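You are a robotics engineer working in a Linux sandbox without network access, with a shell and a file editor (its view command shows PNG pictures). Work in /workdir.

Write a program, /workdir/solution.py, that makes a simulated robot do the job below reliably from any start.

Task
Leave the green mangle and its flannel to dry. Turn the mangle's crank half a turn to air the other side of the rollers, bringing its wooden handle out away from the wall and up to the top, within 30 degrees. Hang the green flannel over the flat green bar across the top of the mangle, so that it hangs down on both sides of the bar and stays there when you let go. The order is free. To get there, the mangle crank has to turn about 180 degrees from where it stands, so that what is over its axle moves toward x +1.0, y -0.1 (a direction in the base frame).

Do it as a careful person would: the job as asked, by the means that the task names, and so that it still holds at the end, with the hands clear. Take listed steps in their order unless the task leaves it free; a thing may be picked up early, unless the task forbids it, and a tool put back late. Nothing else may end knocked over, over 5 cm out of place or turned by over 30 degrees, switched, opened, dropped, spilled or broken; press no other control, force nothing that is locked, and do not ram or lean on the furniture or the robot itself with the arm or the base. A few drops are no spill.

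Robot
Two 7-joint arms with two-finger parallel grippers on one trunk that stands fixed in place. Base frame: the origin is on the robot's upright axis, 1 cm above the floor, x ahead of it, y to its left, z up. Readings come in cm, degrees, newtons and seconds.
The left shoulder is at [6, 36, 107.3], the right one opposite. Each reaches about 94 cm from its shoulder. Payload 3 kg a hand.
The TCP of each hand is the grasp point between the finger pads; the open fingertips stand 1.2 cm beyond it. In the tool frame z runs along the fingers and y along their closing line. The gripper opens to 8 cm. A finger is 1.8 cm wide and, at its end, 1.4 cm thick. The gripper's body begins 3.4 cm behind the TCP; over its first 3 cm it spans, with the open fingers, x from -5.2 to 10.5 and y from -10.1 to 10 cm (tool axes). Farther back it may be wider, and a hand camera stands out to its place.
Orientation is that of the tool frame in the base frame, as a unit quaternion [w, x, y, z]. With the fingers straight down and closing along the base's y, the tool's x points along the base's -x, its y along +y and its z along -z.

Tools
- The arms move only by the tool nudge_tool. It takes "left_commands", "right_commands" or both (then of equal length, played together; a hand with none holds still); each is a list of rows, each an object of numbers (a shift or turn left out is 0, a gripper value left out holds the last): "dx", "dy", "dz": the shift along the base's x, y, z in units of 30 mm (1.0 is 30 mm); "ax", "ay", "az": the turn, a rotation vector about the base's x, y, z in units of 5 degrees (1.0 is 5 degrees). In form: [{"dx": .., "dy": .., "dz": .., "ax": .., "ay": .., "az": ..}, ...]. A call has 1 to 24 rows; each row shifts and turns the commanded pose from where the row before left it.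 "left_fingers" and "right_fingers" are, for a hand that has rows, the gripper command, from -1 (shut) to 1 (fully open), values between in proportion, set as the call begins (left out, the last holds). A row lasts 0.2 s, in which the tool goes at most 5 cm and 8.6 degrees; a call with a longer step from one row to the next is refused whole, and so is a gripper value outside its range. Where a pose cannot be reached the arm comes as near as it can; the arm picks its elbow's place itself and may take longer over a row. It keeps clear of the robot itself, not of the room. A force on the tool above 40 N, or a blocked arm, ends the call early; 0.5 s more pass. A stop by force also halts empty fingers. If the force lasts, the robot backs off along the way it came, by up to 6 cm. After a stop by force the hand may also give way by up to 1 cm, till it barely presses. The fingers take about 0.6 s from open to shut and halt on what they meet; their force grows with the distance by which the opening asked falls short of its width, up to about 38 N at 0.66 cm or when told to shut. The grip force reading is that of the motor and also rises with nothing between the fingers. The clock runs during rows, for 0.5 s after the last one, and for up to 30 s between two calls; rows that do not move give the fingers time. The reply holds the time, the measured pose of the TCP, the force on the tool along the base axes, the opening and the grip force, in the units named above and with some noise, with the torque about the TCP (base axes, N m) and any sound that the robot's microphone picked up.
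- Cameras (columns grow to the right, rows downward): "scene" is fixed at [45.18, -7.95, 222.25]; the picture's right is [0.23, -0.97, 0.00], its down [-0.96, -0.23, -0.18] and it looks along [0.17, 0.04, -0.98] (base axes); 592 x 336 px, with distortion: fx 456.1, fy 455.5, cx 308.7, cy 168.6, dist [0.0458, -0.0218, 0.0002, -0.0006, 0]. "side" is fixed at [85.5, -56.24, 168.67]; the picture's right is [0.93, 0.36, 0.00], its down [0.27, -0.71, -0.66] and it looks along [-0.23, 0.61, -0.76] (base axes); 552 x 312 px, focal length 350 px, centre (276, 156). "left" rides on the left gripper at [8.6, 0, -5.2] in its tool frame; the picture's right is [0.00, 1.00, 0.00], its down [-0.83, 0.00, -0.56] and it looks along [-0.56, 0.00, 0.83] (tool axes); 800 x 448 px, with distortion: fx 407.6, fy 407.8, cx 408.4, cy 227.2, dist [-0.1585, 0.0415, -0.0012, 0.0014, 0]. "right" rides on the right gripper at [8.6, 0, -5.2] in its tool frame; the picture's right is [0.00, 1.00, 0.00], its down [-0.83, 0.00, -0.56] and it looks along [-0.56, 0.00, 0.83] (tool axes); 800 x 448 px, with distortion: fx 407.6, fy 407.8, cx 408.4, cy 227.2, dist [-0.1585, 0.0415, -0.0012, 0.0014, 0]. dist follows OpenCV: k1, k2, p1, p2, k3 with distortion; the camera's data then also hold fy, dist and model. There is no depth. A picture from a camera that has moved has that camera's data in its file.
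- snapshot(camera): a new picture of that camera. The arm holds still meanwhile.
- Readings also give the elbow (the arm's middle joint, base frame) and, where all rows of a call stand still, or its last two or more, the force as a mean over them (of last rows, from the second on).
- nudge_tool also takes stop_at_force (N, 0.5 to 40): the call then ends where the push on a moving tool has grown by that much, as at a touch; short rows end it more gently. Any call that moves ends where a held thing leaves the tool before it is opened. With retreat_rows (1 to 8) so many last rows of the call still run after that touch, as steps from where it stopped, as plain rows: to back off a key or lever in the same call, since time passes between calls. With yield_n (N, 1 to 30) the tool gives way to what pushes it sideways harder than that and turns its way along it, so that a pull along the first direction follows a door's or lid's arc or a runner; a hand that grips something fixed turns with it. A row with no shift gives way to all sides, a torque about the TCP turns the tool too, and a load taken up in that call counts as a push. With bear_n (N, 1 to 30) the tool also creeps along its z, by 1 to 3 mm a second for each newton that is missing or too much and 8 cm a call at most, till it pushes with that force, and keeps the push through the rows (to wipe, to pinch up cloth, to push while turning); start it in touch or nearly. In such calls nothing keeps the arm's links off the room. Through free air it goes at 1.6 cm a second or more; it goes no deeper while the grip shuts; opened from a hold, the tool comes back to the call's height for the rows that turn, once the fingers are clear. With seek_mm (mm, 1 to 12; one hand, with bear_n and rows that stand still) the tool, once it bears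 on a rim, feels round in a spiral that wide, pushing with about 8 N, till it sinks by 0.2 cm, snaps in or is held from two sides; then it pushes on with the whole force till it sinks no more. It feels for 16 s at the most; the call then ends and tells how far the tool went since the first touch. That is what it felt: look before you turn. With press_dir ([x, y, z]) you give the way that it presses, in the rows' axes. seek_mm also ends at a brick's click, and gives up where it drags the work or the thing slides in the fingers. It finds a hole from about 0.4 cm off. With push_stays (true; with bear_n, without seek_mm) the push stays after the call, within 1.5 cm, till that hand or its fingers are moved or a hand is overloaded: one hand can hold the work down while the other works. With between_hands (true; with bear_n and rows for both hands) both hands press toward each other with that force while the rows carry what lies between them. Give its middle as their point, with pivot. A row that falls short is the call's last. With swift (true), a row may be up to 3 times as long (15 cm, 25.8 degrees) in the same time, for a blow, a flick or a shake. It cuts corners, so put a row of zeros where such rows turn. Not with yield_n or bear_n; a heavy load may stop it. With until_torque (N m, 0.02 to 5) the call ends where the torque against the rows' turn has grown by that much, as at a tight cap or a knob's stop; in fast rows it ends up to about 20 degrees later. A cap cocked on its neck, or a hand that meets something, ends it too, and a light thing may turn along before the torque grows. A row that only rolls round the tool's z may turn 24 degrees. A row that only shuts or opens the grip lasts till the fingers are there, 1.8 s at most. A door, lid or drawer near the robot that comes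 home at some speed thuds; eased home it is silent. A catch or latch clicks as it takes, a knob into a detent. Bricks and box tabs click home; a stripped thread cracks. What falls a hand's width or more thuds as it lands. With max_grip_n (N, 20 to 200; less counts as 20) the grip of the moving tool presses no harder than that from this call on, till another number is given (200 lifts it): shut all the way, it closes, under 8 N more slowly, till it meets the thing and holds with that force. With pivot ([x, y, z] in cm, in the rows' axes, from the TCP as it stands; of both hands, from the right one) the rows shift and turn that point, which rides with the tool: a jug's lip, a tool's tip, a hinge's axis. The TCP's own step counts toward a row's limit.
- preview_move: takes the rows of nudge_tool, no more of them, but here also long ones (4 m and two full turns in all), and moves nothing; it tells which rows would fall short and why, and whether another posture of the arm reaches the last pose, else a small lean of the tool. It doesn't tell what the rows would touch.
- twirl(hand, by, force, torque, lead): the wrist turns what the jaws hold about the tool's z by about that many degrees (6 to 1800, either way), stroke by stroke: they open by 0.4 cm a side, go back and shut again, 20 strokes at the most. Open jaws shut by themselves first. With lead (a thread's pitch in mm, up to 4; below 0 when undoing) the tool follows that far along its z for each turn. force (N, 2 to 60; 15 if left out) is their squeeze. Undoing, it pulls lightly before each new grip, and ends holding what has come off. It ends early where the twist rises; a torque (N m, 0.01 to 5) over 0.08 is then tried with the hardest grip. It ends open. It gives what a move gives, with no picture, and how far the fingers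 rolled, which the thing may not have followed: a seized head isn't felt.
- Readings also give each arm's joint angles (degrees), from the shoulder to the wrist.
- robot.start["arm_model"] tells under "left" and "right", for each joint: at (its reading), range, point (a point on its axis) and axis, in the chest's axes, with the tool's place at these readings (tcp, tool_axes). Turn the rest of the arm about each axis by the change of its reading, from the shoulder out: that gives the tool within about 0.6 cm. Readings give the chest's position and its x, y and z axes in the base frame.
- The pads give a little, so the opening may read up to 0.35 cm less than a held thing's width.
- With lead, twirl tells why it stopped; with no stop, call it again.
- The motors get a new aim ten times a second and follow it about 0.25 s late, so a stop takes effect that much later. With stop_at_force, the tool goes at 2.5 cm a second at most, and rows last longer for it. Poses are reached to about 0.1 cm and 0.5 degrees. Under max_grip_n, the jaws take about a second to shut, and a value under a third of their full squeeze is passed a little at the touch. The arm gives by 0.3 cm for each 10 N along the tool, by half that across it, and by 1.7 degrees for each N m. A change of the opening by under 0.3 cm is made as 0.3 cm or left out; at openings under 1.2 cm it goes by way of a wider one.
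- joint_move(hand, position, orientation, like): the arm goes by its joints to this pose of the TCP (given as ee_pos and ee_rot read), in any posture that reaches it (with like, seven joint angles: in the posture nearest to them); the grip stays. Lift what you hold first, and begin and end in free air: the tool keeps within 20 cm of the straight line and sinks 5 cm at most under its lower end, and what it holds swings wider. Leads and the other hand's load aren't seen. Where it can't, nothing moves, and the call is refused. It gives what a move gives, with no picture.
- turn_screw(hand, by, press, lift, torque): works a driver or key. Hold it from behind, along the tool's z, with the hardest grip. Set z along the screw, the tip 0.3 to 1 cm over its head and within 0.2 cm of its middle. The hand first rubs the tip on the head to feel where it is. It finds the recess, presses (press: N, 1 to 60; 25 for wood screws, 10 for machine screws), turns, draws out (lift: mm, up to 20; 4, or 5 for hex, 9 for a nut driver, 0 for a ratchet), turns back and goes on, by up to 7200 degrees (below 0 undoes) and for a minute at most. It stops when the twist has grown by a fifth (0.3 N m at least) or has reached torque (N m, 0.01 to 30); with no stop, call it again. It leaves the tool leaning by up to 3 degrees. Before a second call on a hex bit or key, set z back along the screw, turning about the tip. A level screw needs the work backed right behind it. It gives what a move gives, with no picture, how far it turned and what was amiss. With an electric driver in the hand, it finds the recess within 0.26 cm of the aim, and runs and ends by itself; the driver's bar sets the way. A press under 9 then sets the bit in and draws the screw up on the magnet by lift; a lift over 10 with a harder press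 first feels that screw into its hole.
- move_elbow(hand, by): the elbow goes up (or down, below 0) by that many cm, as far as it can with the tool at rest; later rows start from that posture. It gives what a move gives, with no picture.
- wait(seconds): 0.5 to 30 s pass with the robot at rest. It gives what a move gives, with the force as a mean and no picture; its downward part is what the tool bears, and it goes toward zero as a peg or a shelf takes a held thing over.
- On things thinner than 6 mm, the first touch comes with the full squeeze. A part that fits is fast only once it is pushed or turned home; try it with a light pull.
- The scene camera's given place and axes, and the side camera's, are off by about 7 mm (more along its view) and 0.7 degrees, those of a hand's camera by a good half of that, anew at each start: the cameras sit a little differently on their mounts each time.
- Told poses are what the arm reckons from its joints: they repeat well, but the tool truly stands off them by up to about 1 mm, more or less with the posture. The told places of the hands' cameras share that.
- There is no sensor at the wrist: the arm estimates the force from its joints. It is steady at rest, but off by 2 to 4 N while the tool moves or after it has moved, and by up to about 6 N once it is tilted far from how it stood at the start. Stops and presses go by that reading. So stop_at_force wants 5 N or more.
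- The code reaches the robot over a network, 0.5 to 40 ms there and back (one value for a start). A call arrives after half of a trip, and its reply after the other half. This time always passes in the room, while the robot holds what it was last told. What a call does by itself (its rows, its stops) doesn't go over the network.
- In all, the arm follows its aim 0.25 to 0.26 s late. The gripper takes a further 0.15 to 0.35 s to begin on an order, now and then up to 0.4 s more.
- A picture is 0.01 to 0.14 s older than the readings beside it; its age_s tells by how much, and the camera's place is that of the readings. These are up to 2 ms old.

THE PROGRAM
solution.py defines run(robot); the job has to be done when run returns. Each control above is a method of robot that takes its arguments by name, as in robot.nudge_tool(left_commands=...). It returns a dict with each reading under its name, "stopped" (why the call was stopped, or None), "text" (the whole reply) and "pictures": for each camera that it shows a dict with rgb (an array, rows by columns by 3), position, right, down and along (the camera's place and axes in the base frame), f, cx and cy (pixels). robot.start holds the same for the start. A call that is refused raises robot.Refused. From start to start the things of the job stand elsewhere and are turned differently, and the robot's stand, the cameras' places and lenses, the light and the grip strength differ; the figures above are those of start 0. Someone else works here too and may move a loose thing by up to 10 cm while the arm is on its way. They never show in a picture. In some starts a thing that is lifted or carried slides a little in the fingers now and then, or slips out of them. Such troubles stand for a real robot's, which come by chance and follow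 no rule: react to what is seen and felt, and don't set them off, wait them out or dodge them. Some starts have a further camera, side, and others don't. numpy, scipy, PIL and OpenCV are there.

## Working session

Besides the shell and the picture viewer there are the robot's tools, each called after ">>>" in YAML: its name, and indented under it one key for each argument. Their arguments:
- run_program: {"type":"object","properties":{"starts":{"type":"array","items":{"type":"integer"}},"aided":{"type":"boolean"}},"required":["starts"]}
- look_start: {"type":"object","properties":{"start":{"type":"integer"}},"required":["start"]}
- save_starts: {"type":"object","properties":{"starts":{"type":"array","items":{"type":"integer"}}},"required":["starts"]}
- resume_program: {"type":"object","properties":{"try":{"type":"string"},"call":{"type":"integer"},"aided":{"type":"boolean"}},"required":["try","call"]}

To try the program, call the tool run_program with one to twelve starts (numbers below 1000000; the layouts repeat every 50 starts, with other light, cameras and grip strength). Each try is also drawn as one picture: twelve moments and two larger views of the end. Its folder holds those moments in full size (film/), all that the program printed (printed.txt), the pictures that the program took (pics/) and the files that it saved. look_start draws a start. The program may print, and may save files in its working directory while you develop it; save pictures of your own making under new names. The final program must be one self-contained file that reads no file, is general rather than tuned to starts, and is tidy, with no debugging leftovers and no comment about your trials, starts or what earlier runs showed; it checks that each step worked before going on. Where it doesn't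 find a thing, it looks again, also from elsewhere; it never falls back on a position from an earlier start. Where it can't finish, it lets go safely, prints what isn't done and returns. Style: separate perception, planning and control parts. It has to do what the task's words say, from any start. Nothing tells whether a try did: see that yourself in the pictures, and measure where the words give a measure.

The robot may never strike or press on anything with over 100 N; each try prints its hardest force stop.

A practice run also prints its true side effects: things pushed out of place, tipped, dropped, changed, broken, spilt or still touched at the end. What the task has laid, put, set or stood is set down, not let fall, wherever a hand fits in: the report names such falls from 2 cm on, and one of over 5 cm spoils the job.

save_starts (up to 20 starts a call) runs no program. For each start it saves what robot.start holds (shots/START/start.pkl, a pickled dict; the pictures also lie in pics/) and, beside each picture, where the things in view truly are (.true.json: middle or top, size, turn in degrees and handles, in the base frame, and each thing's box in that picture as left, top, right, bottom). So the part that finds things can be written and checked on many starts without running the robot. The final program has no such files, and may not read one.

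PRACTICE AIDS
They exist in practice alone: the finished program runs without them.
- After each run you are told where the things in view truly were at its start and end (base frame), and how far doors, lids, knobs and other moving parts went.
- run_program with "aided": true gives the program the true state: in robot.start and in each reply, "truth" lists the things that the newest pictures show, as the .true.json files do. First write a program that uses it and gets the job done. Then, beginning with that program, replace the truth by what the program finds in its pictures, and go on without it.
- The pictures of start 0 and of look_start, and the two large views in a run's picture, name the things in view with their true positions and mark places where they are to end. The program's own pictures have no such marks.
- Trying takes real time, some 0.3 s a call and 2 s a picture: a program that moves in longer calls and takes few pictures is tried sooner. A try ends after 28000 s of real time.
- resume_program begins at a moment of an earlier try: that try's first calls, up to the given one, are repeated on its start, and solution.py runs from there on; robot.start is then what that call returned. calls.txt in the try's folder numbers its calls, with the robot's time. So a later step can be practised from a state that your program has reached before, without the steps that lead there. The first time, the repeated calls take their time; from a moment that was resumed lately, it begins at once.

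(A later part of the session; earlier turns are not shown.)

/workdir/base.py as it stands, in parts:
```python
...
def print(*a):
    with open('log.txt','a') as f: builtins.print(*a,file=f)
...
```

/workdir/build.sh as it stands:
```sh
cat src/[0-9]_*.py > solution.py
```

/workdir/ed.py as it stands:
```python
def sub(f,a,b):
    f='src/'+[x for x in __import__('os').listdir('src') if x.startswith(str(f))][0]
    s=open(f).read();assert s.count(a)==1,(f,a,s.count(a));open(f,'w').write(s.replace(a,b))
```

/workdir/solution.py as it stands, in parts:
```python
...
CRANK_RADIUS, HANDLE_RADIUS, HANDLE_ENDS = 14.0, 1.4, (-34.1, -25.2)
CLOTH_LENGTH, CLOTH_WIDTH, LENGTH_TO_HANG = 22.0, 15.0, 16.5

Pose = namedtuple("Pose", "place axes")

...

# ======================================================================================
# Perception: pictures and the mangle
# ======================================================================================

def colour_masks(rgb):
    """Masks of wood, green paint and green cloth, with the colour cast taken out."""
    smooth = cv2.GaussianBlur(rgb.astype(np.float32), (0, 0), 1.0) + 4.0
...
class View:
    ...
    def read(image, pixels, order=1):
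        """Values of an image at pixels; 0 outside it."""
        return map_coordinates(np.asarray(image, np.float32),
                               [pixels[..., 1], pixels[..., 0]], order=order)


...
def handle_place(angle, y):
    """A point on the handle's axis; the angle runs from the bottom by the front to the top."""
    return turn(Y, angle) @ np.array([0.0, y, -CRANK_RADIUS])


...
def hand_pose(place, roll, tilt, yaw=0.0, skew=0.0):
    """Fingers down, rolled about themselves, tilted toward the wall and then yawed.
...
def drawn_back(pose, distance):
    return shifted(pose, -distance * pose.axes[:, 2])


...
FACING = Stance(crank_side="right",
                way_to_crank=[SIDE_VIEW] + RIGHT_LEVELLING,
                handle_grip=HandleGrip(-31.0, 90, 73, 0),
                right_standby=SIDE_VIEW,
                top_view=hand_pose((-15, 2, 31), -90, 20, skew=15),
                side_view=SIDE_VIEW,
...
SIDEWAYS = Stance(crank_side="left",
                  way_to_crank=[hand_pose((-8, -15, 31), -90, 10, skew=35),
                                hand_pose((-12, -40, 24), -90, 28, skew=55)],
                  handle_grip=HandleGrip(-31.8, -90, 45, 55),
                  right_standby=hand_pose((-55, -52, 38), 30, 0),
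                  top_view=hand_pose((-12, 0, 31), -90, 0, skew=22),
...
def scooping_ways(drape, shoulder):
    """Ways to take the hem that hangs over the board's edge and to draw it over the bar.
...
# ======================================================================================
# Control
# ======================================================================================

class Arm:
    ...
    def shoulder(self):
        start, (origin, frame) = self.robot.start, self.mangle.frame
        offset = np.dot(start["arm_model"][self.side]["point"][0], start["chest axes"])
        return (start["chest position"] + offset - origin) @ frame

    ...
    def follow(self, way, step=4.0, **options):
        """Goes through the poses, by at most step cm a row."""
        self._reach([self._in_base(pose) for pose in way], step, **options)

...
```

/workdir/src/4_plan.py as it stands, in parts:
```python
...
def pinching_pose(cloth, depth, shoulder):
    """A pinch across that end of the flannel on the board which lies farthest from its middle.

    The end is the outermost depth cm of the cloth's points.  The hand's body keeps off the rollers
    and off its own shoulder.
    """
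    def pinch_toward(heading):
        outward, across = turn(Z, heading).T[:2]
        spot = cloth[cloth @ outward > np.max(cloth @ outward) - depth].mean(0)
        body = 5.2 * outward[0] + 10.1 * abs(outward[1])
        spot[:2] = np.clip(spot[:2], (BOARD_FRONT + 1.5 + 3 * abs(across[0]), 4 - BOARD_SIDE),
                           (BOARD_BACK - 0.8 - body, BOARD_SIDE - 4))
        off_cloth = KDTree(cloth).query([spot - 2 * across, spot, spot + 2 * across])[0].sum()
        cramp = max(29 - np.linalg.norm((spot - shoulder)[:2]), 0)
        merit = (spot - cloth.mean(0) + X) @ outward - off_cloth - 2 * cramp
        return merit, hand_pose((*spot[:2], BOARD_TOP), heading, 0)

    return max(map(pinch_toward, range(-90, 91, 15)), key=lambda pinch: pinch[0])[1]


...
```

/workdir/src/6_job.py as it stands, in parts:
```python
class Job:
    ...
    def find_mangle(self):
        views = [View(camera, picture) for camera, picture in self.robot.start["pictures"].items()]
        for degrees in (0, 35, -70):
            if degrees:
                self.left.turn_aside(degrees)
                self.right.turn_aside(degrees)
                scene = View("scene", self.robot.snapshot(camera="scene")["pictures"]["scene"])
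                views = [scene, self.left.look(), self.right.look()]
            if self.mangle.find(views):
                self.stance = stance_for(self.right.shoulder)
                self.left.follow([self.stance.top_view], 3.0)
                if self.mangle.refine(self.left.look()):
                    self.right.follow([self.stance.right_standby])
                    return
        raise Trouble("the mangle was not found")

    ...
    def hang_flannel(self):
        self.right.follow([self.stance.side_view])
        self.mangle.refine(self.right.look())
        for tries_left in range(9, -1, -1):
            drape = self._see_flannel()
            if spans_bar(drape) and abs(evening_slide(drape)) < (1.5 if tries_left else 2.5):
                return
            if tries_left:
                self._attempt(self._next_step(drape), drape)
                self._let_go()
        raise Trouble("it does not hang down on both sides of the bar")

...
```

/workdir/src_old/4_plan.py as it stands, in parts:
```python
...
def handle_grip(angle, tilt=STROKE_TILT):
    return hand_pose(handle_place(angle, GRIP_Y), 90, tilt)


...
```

```bash
cd /workdir && python - <<'E'
from ed import *
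sub(4,'(spot - cloth.mean(0) + X) @ outward','(spot - cloth.mean(0) + 2 * X) @ outward')
sub(4,'''    The end is the outermost depth cm of the cloth's points.  The hand's body keeps off the rollers
    and off its own shoulder.''','''    An end is the outermost depth cm of the cloth's points; the one away from the board's edge is
    favoured.  The hand keeps off the rollers and off its own shoulder.''')
sub(6,'''        self.right.follow([self.stance.side_view])
        self.mangle.refine''','''        self.left.follow([self.stance.top_view], 3.0)
        self.right.follow([self.stance.side_view])
        self.mangle.refine''')
E
sh build.sh; awk 'length>100{print FILENAME":"FNR": "length}' src/*.py; python -m pyflakes solution.py 2>&1 | head; python - <<'E'
import re
s=open('solution.py').read()
for n in set(re.findall(r'(?:def|class) (\w+)',s))|set(re.findall(r'\b[A-Z][A-Z_]{2,}\b',s)):
    if len(re.findall(r'\b'+n+r'\b',s))<2: print('unused',n)
E
cat src/4_plan.py | sed -n 28,150p; sed -n 1,22p src/6_job.py; sed -n '/---- the flannel/,$p' src/6_job.py
```

```text
src/6_job.py:85: 101
python3.13: No module named pyflakes
unused MORPH_OPEN
        twist = Rotation.from_matrix(goal.axes @ pose.axes.T).as_rotvec(degrees=True)
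        count = int(max(np.linalg.norm(shift) / step, np.linalg.norm(twist) / 8.0)) + 1
        yield from [(shift / count, twist / count)] * count
        pose = goal


FRONT_VIEW = hand_pose((-12, 0, 26), 0, 10)
HOLDING_UP = hand_pose((-12, 0, 28), 0, 5)
HELD_VIEW = hand_pose((-20, -32, 28), 90, 50, 38, -17)
SIDE_VIEW = hand_pose((-13, -28, 31), 90, 10, skew=-23)

# A hand goes from upright to level by a skewed pose, so that it never lines up with its forearm.
LEFT_LEVELLING = [hand_pose((-19, 3, 27), -90, 48, skew=25), hand_pose((-21, 1, 23), -90, 70, 8)]
RIGHT_LEVELLING = [hand_pose((-20, -33, 24), 90, 46, skew=25), hand_pose((-20, -32, 17), 90, 65)]

HandleGrip = namedtuple("HandleGrip", "y roll tilt skew")
Stance = namedtuple("Stance", "crank_side way_to_crank handle_grip right_standby "
                              "top_view side_view rear_view")
FACING = Stance(crank_side="right",
                way_to_crank=[SIDE_VIEW] + RIGHT_LEVELLING,
                handle_grip=HandleGrip(-31.0, 90, 73, 0),
                right_standby=SIDE_VIEW,
                top_view=hand_pose((-15, 2, 31), -90, 20, skew=15),
                side_view=SIDE_VIEW,
                rear_view=hand_pose((3.5, -32, 29), 90, 68, 63))
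SIDEWAYS = Stance(crank_side="left",
                  way_to_crank=[hand_pose((-8, -15, 31), -90, 10, skew=35),
                                hand_pose((-12, -40, 24), -90, 28, skew=55)],
                  handle_grip=HandleGrip(-31.8, -90, 45, 55),
                  right_standby=hand_pose((-55, -52, 38), 30, 0),
                  top_view=hand_pose((-12, 0, 31), -90, 0, skew=22),
                  side_view=hand_pose((-18, -32, 27), 90, 50, 38),
                  rear_view=hand_pose((-9, -30, 29), 90, 62, 25))


def stance_for(right_shoulder):
    """The right hand turns the crank if it reaches all of the handle's arc, else the left one."""
    return FACING if np.linalg.norm(handle_place(0, -31) - right_shoulder) < 92 else SIDEWAYS


def crank_strokes(angle, grip):
    """Arcs that take the handle to the top; it doesn't spin, so the hand turns along with it."""
    ends = np.linspace(angle, 180, int(np.ceil(abs(180 - angle) / 47)) + 1)
    return [[hand_pose(handle_place(now, grip.y), grip.roll, grip.tilt - now + min(first, last),
                       skew=grip.skew) for now in np.linspace(first, last, 10)]
            for first, last in zip(ends, ends[1:])]


def scooping_ways(drape, shoulder):
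    """Ways to take the hem that hangs over the board's edge and to draw it over the bar.

    The lower finger goes in under the hem and raises it along the hem's own arc.  The hand is
    skewed as far as its wrist needs to keep off the shoulder.  None if the hem can't be had so.
    """
    hem_x, hem_y, hem_z = drape.points[0].mean(0)
    spread = drape.length > CLOTH_LENGTH - 3 and abs(drape.width - CLOTH_WIDTH) < 2
    wrists = {skew: drawn_back(hand_pose((hem_x, hem_y, hem_z), -90, 90, drape.yaw, skew), 26)
              for skew in range(0, 50, 5)}
    skews = [skew for skew, wrist in wrists.items()
             if np.linalg.norm((wrist.place - shoulder)[:2]) > 27]
    if not (drape.ledge is BOARD and spread and skews and abs(drape.yaw) < 20 and -2 < hem_z < 1.2):
        return None
    inner_x = min(hem_x + 1.1, BOARD_FRONT - 1.5)
    taking = ((hem_x - 5.0, hem_z + 1.6), (inner_x, hem_z + 1.6), (inner_x - 0.2, hem_z + 2.8),
              (drape.x - CLOTH_LENGTH / 2 + 1.0, BOARD_TOP + 2.7))
    drawing = (((-20.5, hem_y, 13.5), 85), ((-13, 0, 22), 65), ((-7, 0, 26), 45),
               ((1, 0, 24.5), 38), ((7, 0, 19.6), 34))
    return ([hand_pose((x, hem_y, z), -90, 90, drape.yaw, skews[0]) for x, z in taking],
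            [hand_pose(place, -90, tilt, 0, skews[0]) for place, tilt in drawing])


def pinching_pose(cloth, depth, shoulder):
    """A pinch across that end of the flannel on the board which lies farthest from its middle.

    An end is the outermost depth cm of the cloth's points; the one away from the board's edge is
    favoured.  The hand keeps off the rollers and off its own shoulder.
    """
    def pinch_toward(heading):
        outward, across = turn(Z, heading).T[:2]
        spot = cloth[cloth @ outward > np.max(cloth @ outward) - depth].mean(0)
        body = 5.2 * outward[0] + 10.1 * abs(outward[1])
        spot[:2] = np.clip(spot[:2], (BOARD_FRONT + 1.5 + 3 * abs(across[0]), 4 - BOARD_SIDE),
                           (BOARD_BACK - 0.8 - body, BOARD_SIDE - 4))
        off_cloth = KDTree(cloth).query([spot - 2 * across, spot, spot + 2 * across])[0].sum()
        cramp = max(29 - np.linalg.norm((spot - shoulder)[:2]), 0)
        merit = (spot - cloth.mean(0) + 2 * X) @ outward - off_cloth - 2 * cramp
        return merit, hand_pose((*spot[:2], BOARD_TOP), heading, 0)

    return max(map(pinch_toward, range(-90, 91, 15)), key=lambda pinch: pinch[0])[1]


def draping_way(cloth):
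    """Lays the pinched flannel across the bar; the cloth's points count from the fingers.

    The farther its middle trails behind and below them, the farther they go.  None if it hangs
    from them too short to reach down on both sides.
    """
    if np.quantile(np.linalg.norm(cloth, axis=1), 0.99) < LENGTH_TO_HANG - 1:
        return None
    end = min(2.0 - 0.38 * cloth.mean(0) @ (X + Z), 6.6)
    return [hand_pose((x, 0, z), 0, tilt)
            for x, z, tilt in ((-3, 25, 22), (end - 4, 23, 25), (end, 20, 28))]


def laying_way():
    """Lays what hangs from the hand out along the board."""
    return [hand_pose((-15.5, y, z), roll, 0)
            for y, z, roll in ((0, 28, 0), (-5, 26, 90), (-6, 16, 90), (1, 8, 90), (10, 6, 90))]


def evening_slide(drape):
    """How far the flannel should go over the bar, without ever leaving the front side short."""
    in_front = drape.length / 2 - drape.x
    return np.clip(min(-drape.x, in_front - 9.5), -3.5, 3.5)


def evening_way(drape):
    """Where two fingertips come down on the bar, and where they slide the flannel to."""
    slide = evening_slide(drape)
    return [hand_pose((0.2 + x, drape.y, BAR_TOP), 0, 30) for x in (-slide / 2, slide / 2)]


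def spans_bar(drape):

class Job:
    """The crank comes first, as the rollers would drag at the flannel once it hangs by them."""

    def __init__(self, robot):
        self.robot, self.mangle = robot, Mangle()
        self.left, self.right = (Arm(robot, side, self.mangle) for side in ("left", "right"))
        self.stance = None

    def find_mangle(self):
        views = [View(camera, picture) for camera, picture in self.robot.start["pictures"].items()]
        for degrees in (0, 35, -70):
            if degrees:
                self.left.turn_aside(degrees)
                self.right.turn_aside(degrees)
                scene = View("scene", self.robot.snapshot(camera="scene")["pictures"]["scene"])
                views = [scene, self.left.look(), self.right.look()]
            if self.mangle.find(views):
                self.stance = stance_for(self.right.shoulder)
                self.left.follow([self.stance.top_view], 3.0)
                if self.mangle.refine(self.left.look()):
                    self.right.follow([self.stance.right_standby])
    # ---- the flannel

    def hang_flannel(self):
        self.left.follow([self.stance.top_view], 3.0)
        self.right.follow([self.stance.side_view])
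        self.mangle.refine(self.right.look())
        for tries_left in range(9, -1, -1):
            drape = self._see_flannel()
            if spans_bar(drape) and abs(evening_slide(drape)) < (1.5 if tries_left else 2.5):
                return
            if tries_left:
                self._attempt(self._next_step(drape), drape)
                self._let_go()
        raise Trouble("it does not hang down on both sides of the bar")

    def _next_step(self, drape):
        if spans_bar(drape):
            return self._even_out
        return self._hang_by_hem if scooping_ways(drape, self.left.shoulder) else self._hang_by_pinch

    def _see_flannel(self):
        """Looks from above and from the side; unless it lies on the board, from elsewhere too."""
        silhouettes = [self._silhouette(self.left), self._silhouette(self.right)]
        drape = find_drape(silhouettes, (BOARD, BAR))
        if drape is None or drape.ledge is BAR:
            silhouettes += [self._glance(self.left, FRONT_VIEW),
                            self._glance(self.right, self.stance.rear_view)]
            drape = find_drape(silhouettes, (BOARD, BAR))
        if drape is None:
            raise Trouble("it is to be seen neither on the board nor on the bar")
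        return drape

    def _hang_by_hem(self, drape):
        arm = self.left
        taking, _ = scooping_ways(drape, arm.shoulder)
        arm.grip(7.0)
        arm.follow(LEFT_LEVELLING + [shifted(taking[0], 12 * Z), taking[0]])
        drape = find_drape([self._silhouette(arm), self._silhouette(self.right)], [BOARD])
        ways = drape and scooping_ways(drape, arm.shoulder)
        if not ways:
            raise Trouble("the flannel's hem no longer hangs over the board's edge")
        taking, drawing = ways
        arm.follow(taking, 1.5)
        arm.grip(0)
        self._carry(drawing)
        arm.grip(2.0)

    def _hang_by_pinch(self, drape):
        self._pinch_up(drape)
        self._carry([HOLDING_UP])
        way = draping_way(self._glance(self.right, HELD_VIEW).cast_on(Y, 0.0) - HOLDING_UP.place)
        if not way:
            raise Trouble("the flannel is bunched up and has to be laid out first")
        self._carry(way)
        self.left.grip(5.0)

    def _pinch_up(self, drape):
        arm = self.left
        if drape.ledge is BOARD:
            cloth = self._silhouette(arm).cast_on(Z, BOARD_TOP + 1)
            pinches = [pinching_pose(cloth, depth, arm.shoulder) for depth in (5, 8, 14)]
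        else:
            pinches = [hand_pose((0, drape.y, BAR_TOP), 0, 25)]
        for pose in pinches:
            arm.grip(5.0)
            arm.touch(pose)
            arm.pinch()
            self._attempt(arm.follow, [shifted(pose, (-1, 0, 10))], 1.8)
            if arm.holds_cloth:
                return

    def _even_out(self, drape):
        start, end = evening_way(drape)
        self.left.grip(np.clip(drape.width - 7, 2.0, 6.0))
        self.left.touch(start)
        self.left.slide(end)

    def _carry(self, way):
        if self.left.holds_cloth:
            self.left.follow(way, 1.8)
        if not self.left.holds_cloth:
            raise Trouble("the flannel is not between the fingers")

    def _let_go(self):
        """Lays down what the left hand still holds, and takes the hand clear."""
        arm = self.left
        if arm.holds_cloth:
            self._attempt(arm.follow, way_clear(arm.pose) + laying_way(), 2.0)
        if arm.opening < 1.8:
            arm.grip(4.0)
        arm.follow(way_clear(arm.pose) + [self.stance.top_view], 3.0)

    def _silhouette(self, arm):
        view = arm.look()
        return Silhouette(view, self.mangle.camera(view))

    def _glance(self, arm, viewpoint):
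        """The flannel's silhouette from another place; the hand comes back afterwards."""
        home = arm.pose
        self._attempt(arm.follow, [viewpoint])
        silhouette = self._silhouette(arm)
        arm.follow([home])
        return silhouette

    @staticmethod
    def _attempt(step, *arguments):
        """Runs a step whose outcome is looked at afterwards in any case."""
        try:
            step(*arguments)
        except Trouble as trouble:
            print(f"Looking again: {trouble}")


def run(robot):
    job = Job(robot)
    try:
        job.find_mangle()
    except Trouble as trouble:
        print(f"Neither the crank is turned nor the flannel hung: {trouble}.")
        return
    for step, thing, state in ((job.turn_crank, "crank's handle", "at the top"),
                               (job.hang_flannel, "flannel", "hung over the bar")):
        try:
            step()
            print(f"The {thing} is {state}.")
        except Trouble as trouble:
            print(f"The {thing} is not {state}: {trouble}.")
```

```bash
cd /workdir && python - <<'E'
from ed import *
sub(1,'''LENGTH_TO_HANG = 22.0, 15.0, 16.5
''','''LENGTH_TO_HANG = 22.0, 15.0, 16.5
ARM_REACH, WRIST_TO_TCP, HAND_BACK, HAND_SIDE = 92.0, 26.0, 5.2, 10.1
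''')
sub(4,'''    return FACING if np.linalg.norm(handle_place(0, -31) - right_shoulder) < 92 else SIDEWAYS''','''    farthest = handle_place(0, FACING.handle_grip.y)
    return FACING if np.linalg.norm(farthest - right_shoulder) < ARM_REACH else SIDEWAYS''')
sub(4,'''    wrists = {skew: drawn_back(hand_pose((hem_x, hem_y, hem_z), -90, 90, drape.yaw, skew), 26)
              for skew in range(0, 50, 5)}
    skews = [skew for skew, wrist in wrists.items()
             if np.linalg.norm((wrist.place - shoulder)[:2]) > 27]
''','''    hands = {skew: hand_pose((hem_x, hem_y, hem_z), -90, 90, drape.yaw, skew)
             for skew in range(0, 50, 5)}
    skews = [skew for skew, hand in hands.items()
             if np.linalg.norm((drawn_back(hand, WRIST_TO_TCP).place - shoulder)[:2]) > 27]
''')
sub(4,'5.2 * outward[0] + 10.1 * abs','HAND_BACK * outward[0] + HAND_SIDE * abs')
sub(6,'''        return self._hang_by_hem if scooping_ways(drape, self.left.shoulder) else self._hang_by_pinch
''','''        if scooping_ways(drape, self.left.shoulder):
            return self._hang_by_hem
        return self._hang_by_pinch
''')
sub(6,'''
class Job:''','''
# ======================================================================================
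# Control: the steps of the job and their checks
# ======================================================================================

class Job:''')
sub(5,'# Control\n','# Control: one arm\n')
E
sh build.sh; awk 'length>100{print FILENAME":"FNR": "length}' solution.py; python -c "import solution"; grep -n -B3 "^# ====" solution.py | grep -v "====\|# [PC]" | head -50 | cut -c1-60; grep -n "open(\|LOG\|truth\|WHICH" solution.py; wc -l solution.py
```

```text
41-    return middle + np.arange(-reach, reach + 1e-6, step)
42-
43-
--
298-        return matched / tried
299-
300-
--
429-               key=lambda drape: drape.misfit, default=N
430-
431-
--
589-        return [clear, shifted(clear, max(14 - clear.pla
590-    return [shifted(pose, (-2, 0, max(26 - pose.place[2]
591-
--
689-            raise Trouble(f"a move was refused: {refusal
690-
691-
889 solution.py
```

>>> run_program:
  starts: [5003,5108,5213,5318,5423,5528,5633,5738,5844,5945,6046,6102]

```text
start 5003: the program ran to its end; ended at 91 s after 51 calls; force stops 0; side effects: none; picture: runs/032_start5003/film.png
truly, at the start (base frame, cm): mangle crank middle [72.6, 9.6, 88.5], turned to 0.0 degrees (shut 0.0, open 360.0); green flannel middle [56.9, 12.0, 92.0], its own corners [[47.7, 4.5, 88.3], [67.0, 3.8, 92.5], [67.7, 18.8, 92.5], [47.3, 19.4, 89.8]], 100% lying open; mangle top roller middle [72.6, 11.9, 95.8], turned to 0.0 degrees (shut 0.0, open 360.0); cotton pads pack middle [65.0, 57.3, 124.1], turned -89.0 degrees; cotton pads pack middle [70.6, 57.4, 124.1], turned -90.0 degrees; blue duster middle [91.2, -45.4, 145.7], its own corners [[98.6, -37.1, 145.7], [83.9, -37.6, 146.0], [84.0, -53.3, 145.7], [98.7, -52.8, 145.7]], 100% lying open; cotton pads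 pack middle [76.1, 57.3, 124.1], turned -91.0 degrees
truly, at the end (base frame, cm): mangle crank middle [72.6, 9.6, 90.3], turned to 179.2 degrees (shut 0.0, open 360.0); green flannel middle [72.7, 12.5, 102.7], its own corners [[78.6, 4.4, 99.7], [68.6, 5.3, 97.5], [68.1, 20.0, 98.0], [77.7, 19.3, 99.2]], 53% lying open; mangle top roller middle [72.6, 11.9, 95.8], turned to 179.2 degrees (shut 0.0, open 360.0); cotton pads pack middle [65.0, 57.3, 124.1], turned -89.0 degrees
truly, parts that move: mangle crank turns from 0 (shut) to 360 (open) degrees: 0 at the start, 0 to 179.2 on the way, 179.2 at the end; mangle top roller turns from 0 (shut) to 360 (open) degrees: 0 at the start, 0 to 179.2 on the way, 179.2 at the end; spin dryer lid turns from 0 (shut) to 100 (open) degrees: -0 at the start, -0 to -0 on the way, -0 at the end; spin dryer switch turns from 0 (shut) to 20 (open) degrees: -0 at the start, -0 to -0 on the way, -0 at the end
The crank's handle is at the top.
The flannel is hung over the bar.

start 5108: the program ran to its end; ended at 95 s after 51 calls; force stops 0; side effects: none; picture: runs/032_start5108/film.png
truly, at the start (base frame, cm): mangle crank middle [77.4, 8.6, 88.1], turned to 0.0 degrees (shut 0.0, open 360.0); green flannel middle [61.8, 11.3, 91.6], its own corners [[52.5, 4.1, 87.9], [71.7, 3.0, 92.0], [72.7, 18.0, 92.0], [52.3, 18.9, 89.3]], 100% lying open; mangle top roller middle [77.5, 10.9, 95.3], turned to 0.0 degrees (shut 0.0, open 360.0)
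truly, at the end (base frame, cm): mangle crank middle [77.4, 8.6, 89.8], turned to 178.2 degrees (shut 0.0, open 360.0); green flannel middle [77.6, 11.5, 102.3], its own corners [[83.3, 3.3, 99.3], [73.3, 4.2, 97.1], [73.1, 18.9, 97.5], [82.6, 18.2, 98.8]], 52% lying open; mangle top roller middle [77.5, 10.9, 95.3], turned to 178.2 degrees (shut 0.0, open 360.0)
truly, parts that move: mangle crank turns from 0 (shut) to 360 (open) degrees: 0 at the start, 0 to 178.2 on the way, 178.2 at the end; mangle top roller turns from 0 (shut) to 360 (open) degrees: 0 at the start, 0 to 178.2 on the way, 178.2 at the end; spin dryer lid turns from 0 (shut) to 100 (open) degrees: -0 at the start, -0 to -0 on the way, -0 at the end; spin dryer switch turns from 0 (shut) to 20 (open) degrees: -0 at the start, -0 to -0 on the way, -0 at the end
The crank's handle is at the top.
The flannel is hung over the bar.

start 5213: the program ran to its end; ended at 91 s after 51 calls; force stops 0; side effects: none; picture: runs/032_start5213/film.png
truly, at the start (base frame, cm): mangle crank middle [75.4, 14.2, 88.9], turned to 0.0 degrees (shut 0.0, open 360.0); green flannel middle [59.7, 16.1, 92.5], its own corners [[50.7, 8.5, 88.7], [70.0, 8.3, 92.9], [70.3, 23.3, 92.9], [49.8, 23.3, 90.2]], 100% lying open; cotton pads pack middle [66.6, 61.6, 124.5], turned -87.0 degrees; mangle top roller middle [75.3, 16.4, 96.2], turned to 0.0 degrees (shut 0.0, open 360.0)
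truly, at the end (base frame, cm): mangle crank middle [75.4, 14.2, 90.7], turned to 177.7 degrees (shut 0.0, open 360.0); green flannel middle [75.5, 16.7, 103.2], its own corners [[81.5, 8.8, 100.2], [71.5, 9.3, 97.9], [70.6, 24.1, 98.4], [80.2, 23.6, 99.7]], 54% lying open; mangle top roller middle [75.3, 16.4, 96.2], turned to 177.7 degrees (shut 0.0, open 360.0); cotton pads pack middle [66.6, 61.6, 124.5], turned -87.0 degrees
truly, parts that move: mangle crank turns from 0 (shut) to 360 (open) degrees: 0 at the start, 0 to 177.7 on the way, 177.7 at the end; mangle top roller turns from 0 (shut) to 360 (open) degrees: 0 at the start, 0 to 177.7 on the way, 177.7 at the end; spin dryer lid turns from 0 (shut) to 100 (open) degrees: -0 at the start, -0 to -0 on the way, -0 at the end; spin dryer switch turns from 0 (shut) to 20 (open) degrees: -0 at the start, -0 to -0 on the way, -0 at the end
The crank's handle is at the top.
The flannel is hung over the bar.

start 5318: the program ran to its end; ended at 93 s after 51 calls; force stops 0; side effects: none; picture: runs/032_start5318/film.png
truly, at the start (base frame, cm): mangle crank middle [77.2, 11.7, 87.2], turned to 0.0 degrees (shut 0.0, open 360.0); green flannel middle [61.4, 13.2, 90.7], its own corners [[52.6, 5.3, 87.0], [71.9, 5.6, 91.1], [71.8, 20.7, 91.1], [51.4, 20.1, 88.4]], 100% lying open; cotton pads pack middle [72.6, 59.3, 122.7], turned -87.0 degrees; mangle top roller middle [77.0, 13.9, 94.4], turned to 0.0 degrees (shut 0.0, open 360.0); cotton pads pack middle [78.1, 59.5, 122.7], turned -88.0 degrees; cotton pads crate middle [75.1, 63.9, 121.3], turned -87.0 degrees
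truly, at the end (base frame, cm): mangle crank middle [77.1, 11.7, 88.9], turned to 177.3 degrees (shut 0.0, open 360.0); green flannel middle [77.2, 14.2, 101.4], its own corners [[83.4, 6.5, 98.4], [73.4, 6.8, 96.2], [72.1, 21.4, 96.6], [81.6, 21.3, 97.9]], 54% lying open; mangle top roller middle [77.0, 13.9, 94.4], turned to 177.3 degrees (shut 0.0, open 360.0)
truly, parts that move: mangle crank turns from 0 (shut) to 360 (open) degrees: 0 at the start, 0 to 177.3 on the way, 177.3 at the end; mangle top roller turns from 0 (shut) to 360 (open) degrees: 0 at the start, 0 to 177.3 on the way, 177.3 at the end; spin dryer lid turns from 0 (shut) to 100 (open) degrees: -0 at the start, -0 to -0 on the way, -0 at the end; spin dryer switch turns from 0 (shut) to 20 (open) degrees: -0 at the start, -0 to -0 on the way, -0 at the end
The crank's handle is at the top.
The flannel is hung over the bar.

start 5423: the program ran to its end; ended at 94 s after 51 calls; force stops 0; side effects: none; picture: runs/032_start5423/film.png
truly, at the start (base frame, cm): mangle crank middle [78.6, -0.7, 88.6], turned to 0.0 degrees (shut 0.0, open 360.0); green flannel middle [63.2, 3.3, 92.1], its own corners [[53.3, -3.2, 88.4], [72.5, -5.8, 92.5], [74.7, 9.0, 92.5], [54.4, 11.6, 89.8]], 100% lying open; cotton pads pack middle [75.9, 47.5, 124.1], turned -94.0 degrees; cotton pads pack middle [81.5, 47.0, 124.1], turned -96.0 degrees; cotton pads pack middle [87.0, 46.4, 124.1], turned -97.0 degrees; cotton pads pack middle [76.7, 56.5, 124.1], turned -96.0 degrees; cotton pads crate middle [84.7, 51.2, 122.7], turned -96.0 degrees; cotton pads pack middle [92.7, 46.0, 124.1], turned -96.0 degrees; cotton pads pack middle [82.2, 56.1, 124.1], turned -98.0 degrees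; mangle top roller middle [78.8, 1.6, 95.8], turned to 0.0 degrees (shut 0.0, open 360.0)
truly, at the end (base frame, cm): mangle crank middle [78.6, -0.7, 90.3], turned to 179.4 degrees (shut 0.0, open 360.0); green flannel middle [79.0, 2.3, 102.8], its own corners [[84.0, -6.3, 99.8], [74.2, -4.5, 97.6], [75.1, 10.3, 98.1], [84.7, 8.5, 99.3]], 53% lying open; mangle top roller middle [78.8, 1.6, 95.8], turned to 179.4 degrees (shut 0.0, open 360.0); cotton pads pack middle [75.9, 47.5, 124.1], turned -94.0 degrees
truly, parts that move: mangle crank turns from 0 (shut) to 360 (open) degrees: 0 at the start, 0 to 179.4 on the way, 179.4 at the end; mangle top roller turns from 0 (shut) to 360 (open) degrees: 0 at the start, 0 to 179.4 on the way, 179.4 at the end; spin dryer lid turns from 0 (shut) to 100 (open) degrees: -0 at the start, -0 to -0 on the way, -0 at the end; spin dryer switch turns from 0 (shut) to 20 (open) degrees: -0 at the start, -0 to -0 on the way, -0 at the end
The crank's handle is at the top.
The flannel is hung over the bar.

start 5528: the program ran to its end; ended at 96 s after 51 calls; force stops 0; side effects: none; picture: runs/032_start5528/film.png
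truly, at the start (base frame, cm): mangle crank middle [74.1, -2.5, 89.0], turned to 0.0 degrees (shut 0.0, open 360.0); green flannel middle [58.8, 1.7, 92.5], its own corners [[48.8, -4.5, 88.8], [67.9, -7.5, 93.0], [70.3, 7.3, 93.0], [50.1, 10.3, 90.2]], 100% lying open; cotton pads pack middle [72.2, 45.7, 124.6], turned -95.0 degrees
truly, at the end (base frame, cm): mangle crank middle [74.1, -2.5, 90.7], turned to 179.1 degrees (shut 0.0, open 360.0); green flannel middle [74.5, 0.3, 103.2], its own corners [[79.4, -8.4, 100.2], [69.5, -6.4, 98.0], [70.8, 8.3, 98.5], [80.1, 6.5, 99.7]], 51% lying open; mangle top roller middle [74.3, -0.3, 96.3], turned to 179.1 degrees (shut 0.0, open 360.0)
truly, parts that move: mangle crank turns from 0 (shut) to 360 (open) degrees: 0 at the start, 0 to 179.1 on the way, 179.1 at the end; mangle top roller turns from 0 (shut) to 360 (open) degrees: 0 at the start, 0 to 179.1 on the way, 179.1 at the end; spin dryer lid turns from 0 (shut) to 100 (open) degrees: -0 at the start, -0 to -0 on the way, -0 at the end; spin dryer switch turns from 0 (shut) to 20 (open) degrees: -0 at the start, -0 to -0 on the way, -0 at the end
The crank's handle is at the top.
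The flannel is hung over the bar.

start 5633: the program ran to its end; ended at 91 s after 51 calls; force stops 0; side effects: none; picture: runs/032_start5633/film.png
truly, at the start (base frame, cm): mangle crank middle [72.4, 9.4, 89.0], turned to 0.0 degrees (shut 0.0, open 360.0); green flannel middle [56.6, 11.2, 92.5], its own corners [[47.7, 3.5, 88.8], [67.0, 3.4, 93.0], [67.2, 18.4, 93.0], [46.7, 18.3, 90.3]], 100% lying open; mangle top roller middle [72.3, 11.6, 96.3], turned to 0.0 degrees (shut 0.0, open 360.0); cotton pads crate middle [71.3, 61.6, 123.1], turned -88.0 degrees
truly, at the end (base frame, cm): mangle crank middle [72.4, 9.4, 90.8], turned to 179.4 degrees (shut 0.0, open 360.0); green flannel middle [72.4, 12.1, 103.2], its own corners [[78.5, 4.2, 100.2], [68.6, 4.7, 98.0], [67.5, 19.4, 98.5], [77.1, 19.0, 99.8]], 52% lying open; mangle top roller middle [72.3, 11.6, 96.3], turned to 179.4 degrees (shut 0.0, open 360.0)
truly, parts that move: mangle crank turns from 0 (shut) to 360 (open) degrees: 0 at the start, 0 to 179.4 on the way, 179.4 at the end; mangle top roller turns from 0 (shut) to 360 (open) degrees: 0 at the start, 0 to 179.4 on the way, 179.4 at the end; spin dryer lid turns from 0 (shut) to 100 (open) degrees: -0 at the start, -0 to -0 on the way, -0 at the end; spin dryer switch turns from 0 (shut) to 20 (open) degrees: -0 at the start, -0 to -0 on the way, -0 at the end
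The crank's handle is at the top.
The flannel is hung over the bar.

start 5738: the program ran to its end; ended at 91 s after 51 calls; force stops 0; side effects: none; picture: runs/032_start5738/film.png
truly, at the start (base frame, cm): mangle crank middle [74.8, 11.5, 87.4], turned to 0.0 degrees (shut 0.0, open 360.0); green flannel middle [59.0, 12.9, 91.0], its own corners [[50.3, 4.9, 87.2], [69.7, 5.4, 91.4], [69.4, 20.4, 91.4], [48.9, 19.6, 88.7]], 100% lying open; blue duster middle [97.0, -42.1, 144.6], its own corners [[103.8, -33.4, 144.6], [89.2, -34.8, 145.0], [90.3, -50.4, 144.6], [105.0, -49.0, 144.6]], 100% lying open; cotton pads pack middle [64.1, 58.6, 123.0], turned -85.0 degrees; mangle top roller middle [74.7, 13.8, 94.7], turned to 0.0 degrees (shut 0.0, open 360.0); cotton pads pack middle [69.7, 59.1, 123.0], turned -86.0 degrees
truly, at the end (base frame, cm): mangle crank middle [74.9, 11.5, 89.2], turned to 180.3 degrees (shut 0.0, open 360.0); green flannel middle [74.8, 14.3, 101.7], its own corners [[81.2, 6.6, 98.7], [71.1, 6.7, 96.5], [69.7, 21.4, 96.9], [79.3, 21.4, 98.2]], 53% lying open; mangle top roller middle [74.7, 13.8, 94.7], turned to 180.3 degrees (shut 0.0, open 360.0); cotton pads pack middle [64.1, 58.6, 123.0], turned -85.0 degrees
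truly, parts that move: mangle crank turns from 0 (shut) to 360 (open) degrees: 0 at the start, -0.1 to 180.3 on the way, 180.3 at the end; mangle top roller turns from 0 (shut) to 360 (open) degrees: 0 at the start, -0.1 to 180.3 on the way, 180.3 at the end; spin dryer lid turns from 0 (shut) to 100 (open) degrees: -0 at the start, -0 to -0 on the way, -0 at the end; spin dryer switch turns from 0 (shut) to 20 (open) degrees: -0 at the start, -0 to -0 on the way, -0 at the end
The crank's handle is at the top.
The flannel is hung over the bar.

start 5844: the program ran to its end; ended at 90 s after 51 calls; force stops 0; side effects: none; picture: runs/032_start5844/film.png
truly, at the start (base frame, cm): mangle crank middle [71.9, 12.6, 87.4], turned to 0.0 degrees (shut 0.0, open 360.0); green flannel middle [56.1, 14.5, 90.9], its own corners [[47.2, 6.8, 87.2], [66.5, 6.7, 91.4], [66.7, 21.7, 91.4], [46.3, 21.7, 88.6]], 100% lying open; mangle top roller middle [71.8, 14.9, 94.7], turned to 0.0 degrees (shut 0.0, open 360.0); cotton pads pack middle [62.8, 60.0, 123.0], turned -87.0 degrees; cotton pads pack middle [68.5, 60.3, 123.0], turned -88.0 degrees
truly, at the end (base frame, cm): mangle crank middle [71.9, 12.6, 89.1], turned to 179.5 degrees (shut 0.0, open 360.0); green flannel middle [71.9, 15.3, 101.6], its own corners [[78.0, 7.4, 98.6], [68.0, 7.8, 96.4], [67.1, 22.5, 96.8], [76.7, 22.2, 98.1]], 54% lying open; mangle top roller middle [71.8, 14.9, 94.7], turned to 179.5 degrees (shut 0.0, open 360.0); cotton pads pack middle [62.8, 60.0, 123.0], turned -87.0 degrees
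truly, parts that move: mangle crank turns from 0 (shut) to 360 (open) degrees: 0 at the start, 0 to 179.5 on the way, 179.5 at the end; mangle top roller turns from 0 (shut) to 360 (open) degrees: 0 at the start, 0 to 179.5 on the way, 179.5 at the end; spin dryer lid turns from 0 (shut) to 100 (open) degrees: -0 at the start, -0 to -0 on the way, -0 at the end; spin dryer switch turns from 0 (shut) to 20 (open) degrees: -0 at the start, -0 to -0 on the way, -0 at the end
The crank's handle is at the top.
The flannel is hung over the bar.

start 5945: the program ran to its end; ended at 91 s after 51 calls; force stops 0; side effects: none; picture: runs/032_start5945/film.png
truly, at the start (base frame, cm): mangle crank middle [72.1, 18.1, 88.0], turned to 0.0 degrees (shut 0.0, open 360.0); green flannel middle [56.3, 19.0, 91.5], its own corners [[47.8, 10.7, 87.8], [67.1, 11.9, 91.9], [66.4, 26.8, 91.9], [46.0, 25.5, 89.2]], 100% lying open; mangle top roller middle [71.9, 20.4, 95.2], turned to 0.0 degrees (shut 0.0, open 360.0); cotton pads pack middle [65.7, 65.5, 123.5], turned -85.0 degrees; cotton pads pack middle [65.6, 65.5, 121.3], turned -84.0 degrees
truly, at the end (base frame, cm): mangle crank middle [72.1, 18.1, 89.7], turned to 179.1 degrees (shut 0.0, open 360.0); green flannel middle [72.0, 20.9, 102.2], its own corners [[78.6, 13.3, 99.2], [68.6, 13.2, 96.9], [66.7, 27.8, 97.4], [76.3, 28.0, 98.7]], 53% lying open; mangle top roller middle [71.9, 20.4, 95.2], turned to 179.1 degrees (shut 0.0, open 360.0)
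truly, parts that move: mangle crank turns from 0 (shut) to 360 (open) degrees: 0 at the start, 0 to 179.1 on the way, 179.1 at the end; mangle top roller turns from 0 (shut) to 360 (open) degrees: 0 at the start, 0 to 179.1 on the way, 179.1 at the end; spin dryer lid turns from 0 (shut) to 100 (open) degrees: -0 at the start, -0 to -0 on the way, -0 at the end; spin dryer switch turns from 0 (shut) to 20 (open) degrees: -0 at the start, -0 to -0 on the way, -0 at the end
The crank's handle is at the top.
The flannel is hung over the bar.

start 6046: the program ran to its end; ended at 92 s after 51 calls; force stops 0; side effects: none; picture: runs/032_start6046/film.png
truly, at the start (base frame, cm): mangle crank middle [77.4, 19.3, 87.3], turned to 0.0 degrees (shut 0.0, open 360.0); green flannel middle [61.5, 19.9, 90.8], its own corners [[53.2, 11.5, 87.1], [72.5, 13.0, 91.3], [71.5, 27.9, 91.3], [51.1, 26.2, 88.6]], 100% lying open; cotton pads pack middle [75.6, 67.1, 122.9], turned -85.0 degrees; cotton pads crate middle [72.2, 71.3, 121.5], turned -83.0 degrees; mangle top roller middle [77.1, 21.5, 94.6], turned to 0.0 degrees (shut 0.0, open 360.0)
truly, at the end (base frame, cm): mangle crank middle [77.4, 19.3, 89.1], turned to 179.7 degrees (shut 0.0, open 360.0); green flannel middle [77.2, 22.2, 101.6], its own corners [[83.8, 14.8, 98.5], [73.8, 14.5, 96.3], [71.7, 29.1, 96.8], [81.2, 29.5, 98.1]], 53% lying open; mangle top roller middle [77.1, 21.5, 94.6], turned to 179.7 degrees (shut 0.0, open 360.0)
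truly, parts that move: mangle crank turns from 0 (shut) to 360 (open) degrees: 0 at the start, -0.1 to 179.7 on the way, 179.7 at the end; mangle top roller turns from 0 (shut) to 360 (open) degrees: 0 at the start, -0.1 to 179.7 on the way, 179.7 at the end; spin dryer lid turns from 0 (shut) to 100 (open) degrees: -0 at the start, -0 to -0 on the way, -0 at the end; spin dryer switch turns from 0 (shut) to 20 (open) degrees: -0 at the start, -0 to -0 on the way, -0 at the end
The crank's handle is at the top.
The flannel is hung over the bar.

start 6102: the program ran to its end; ended at 94 s after 54 calls; force stops 0; side effects: none; picture: runs/032_start6102/film.png
truly, at the start (base frame, cm): mangle crank middle [35.5, 63.7, 87.1], turned to 0.0 degrees (shut 0.0, open 360.0); green flannel middle [23.9, 53.0, 90.6], its own corners [[23.9, 41.1, 86.9], [36.5, 55.8, 91.1], [25.2, 65.7, 91.1], [12.0, 50.1, 88.4]], 100% lying open; mangle top roller middle [33.7, 65.1, 94.4], turned to 0.0 degrees (shut 0.0, open 360.0)
truly, at the end (base frame, cm): mangle crank middle [35.5, 63.7, 88.9], turned to 179.8 degrees (shut 0.0, open 360.0); green flannel middle [33.4, 65.2, 102.2], its own corners [[33.5, 58.4, 96.5], [34.8, 68.2, 98.6], [33.8, 72.9, 97.5], [25.7, 64.2, 97.7]], 50% lying open; mangle top roller middle [33.7, 65.1, 94.4], turned to 179.8 degrees (shut 0.0, open 360.0)
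truly, parts that move: mangle crank turns from 0 (shut) to 360 (open) degrees: 0 at the start, 0 to 179.8 on the way, 179.8 at the end; mangle top roller turns from 0 (shut) to 360 (open) degrees: 0 at the start, 0 to 179.8 on the way, 179.8 at the end; spin dryer lid turns from 0 (shut) to 100 (open) degrees: -0 at the start, -0 to -0 on the way, -0 at the end; spin dryer switch turns from 0 (shut) to 20 (open) degrees: -0 at the start, -0 to -0 on the way, -0 at the end; mini lotion bottle flip top turns from 0 (shut) to 150 (open) degrees: -0 at the start, -0 to -0 on the way, -0 at the end; mini lotion bottle flip top turns from 0 (shut) to 150 (open) degrees: -0 at the start, -0 to -0 on the way, -0 at the end
The crank's handle is at the top.
The flannel is hung over the bar.
```

```bash
cd /workdir; ls; ls -d */ | head -50; wc -l solution.py
```

```text
avg.py
base.py
build.sh
dbg.py
dims.py
dims2.py
ed.py
exp.py
hv.py
inj.py
inj2.py
k2.py
k3.py
k4.py
k5.py
kin.py
lg.sh
lib.py
log.txt
mont.py
ov.py
pics
runs
shots
solution.py
src
src_old
src_v2
start0
t.py
tab.py
tab2.py
td2.py
td3.py
td4.py
tdrape.py
tfind.py
tfind2.py
tfind3.py
tfind4.py
v
vm.py
which.py
pics/
runs/
shots/
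src/
src_old/
src_v2/
start0/
v/
889 solution.py
```

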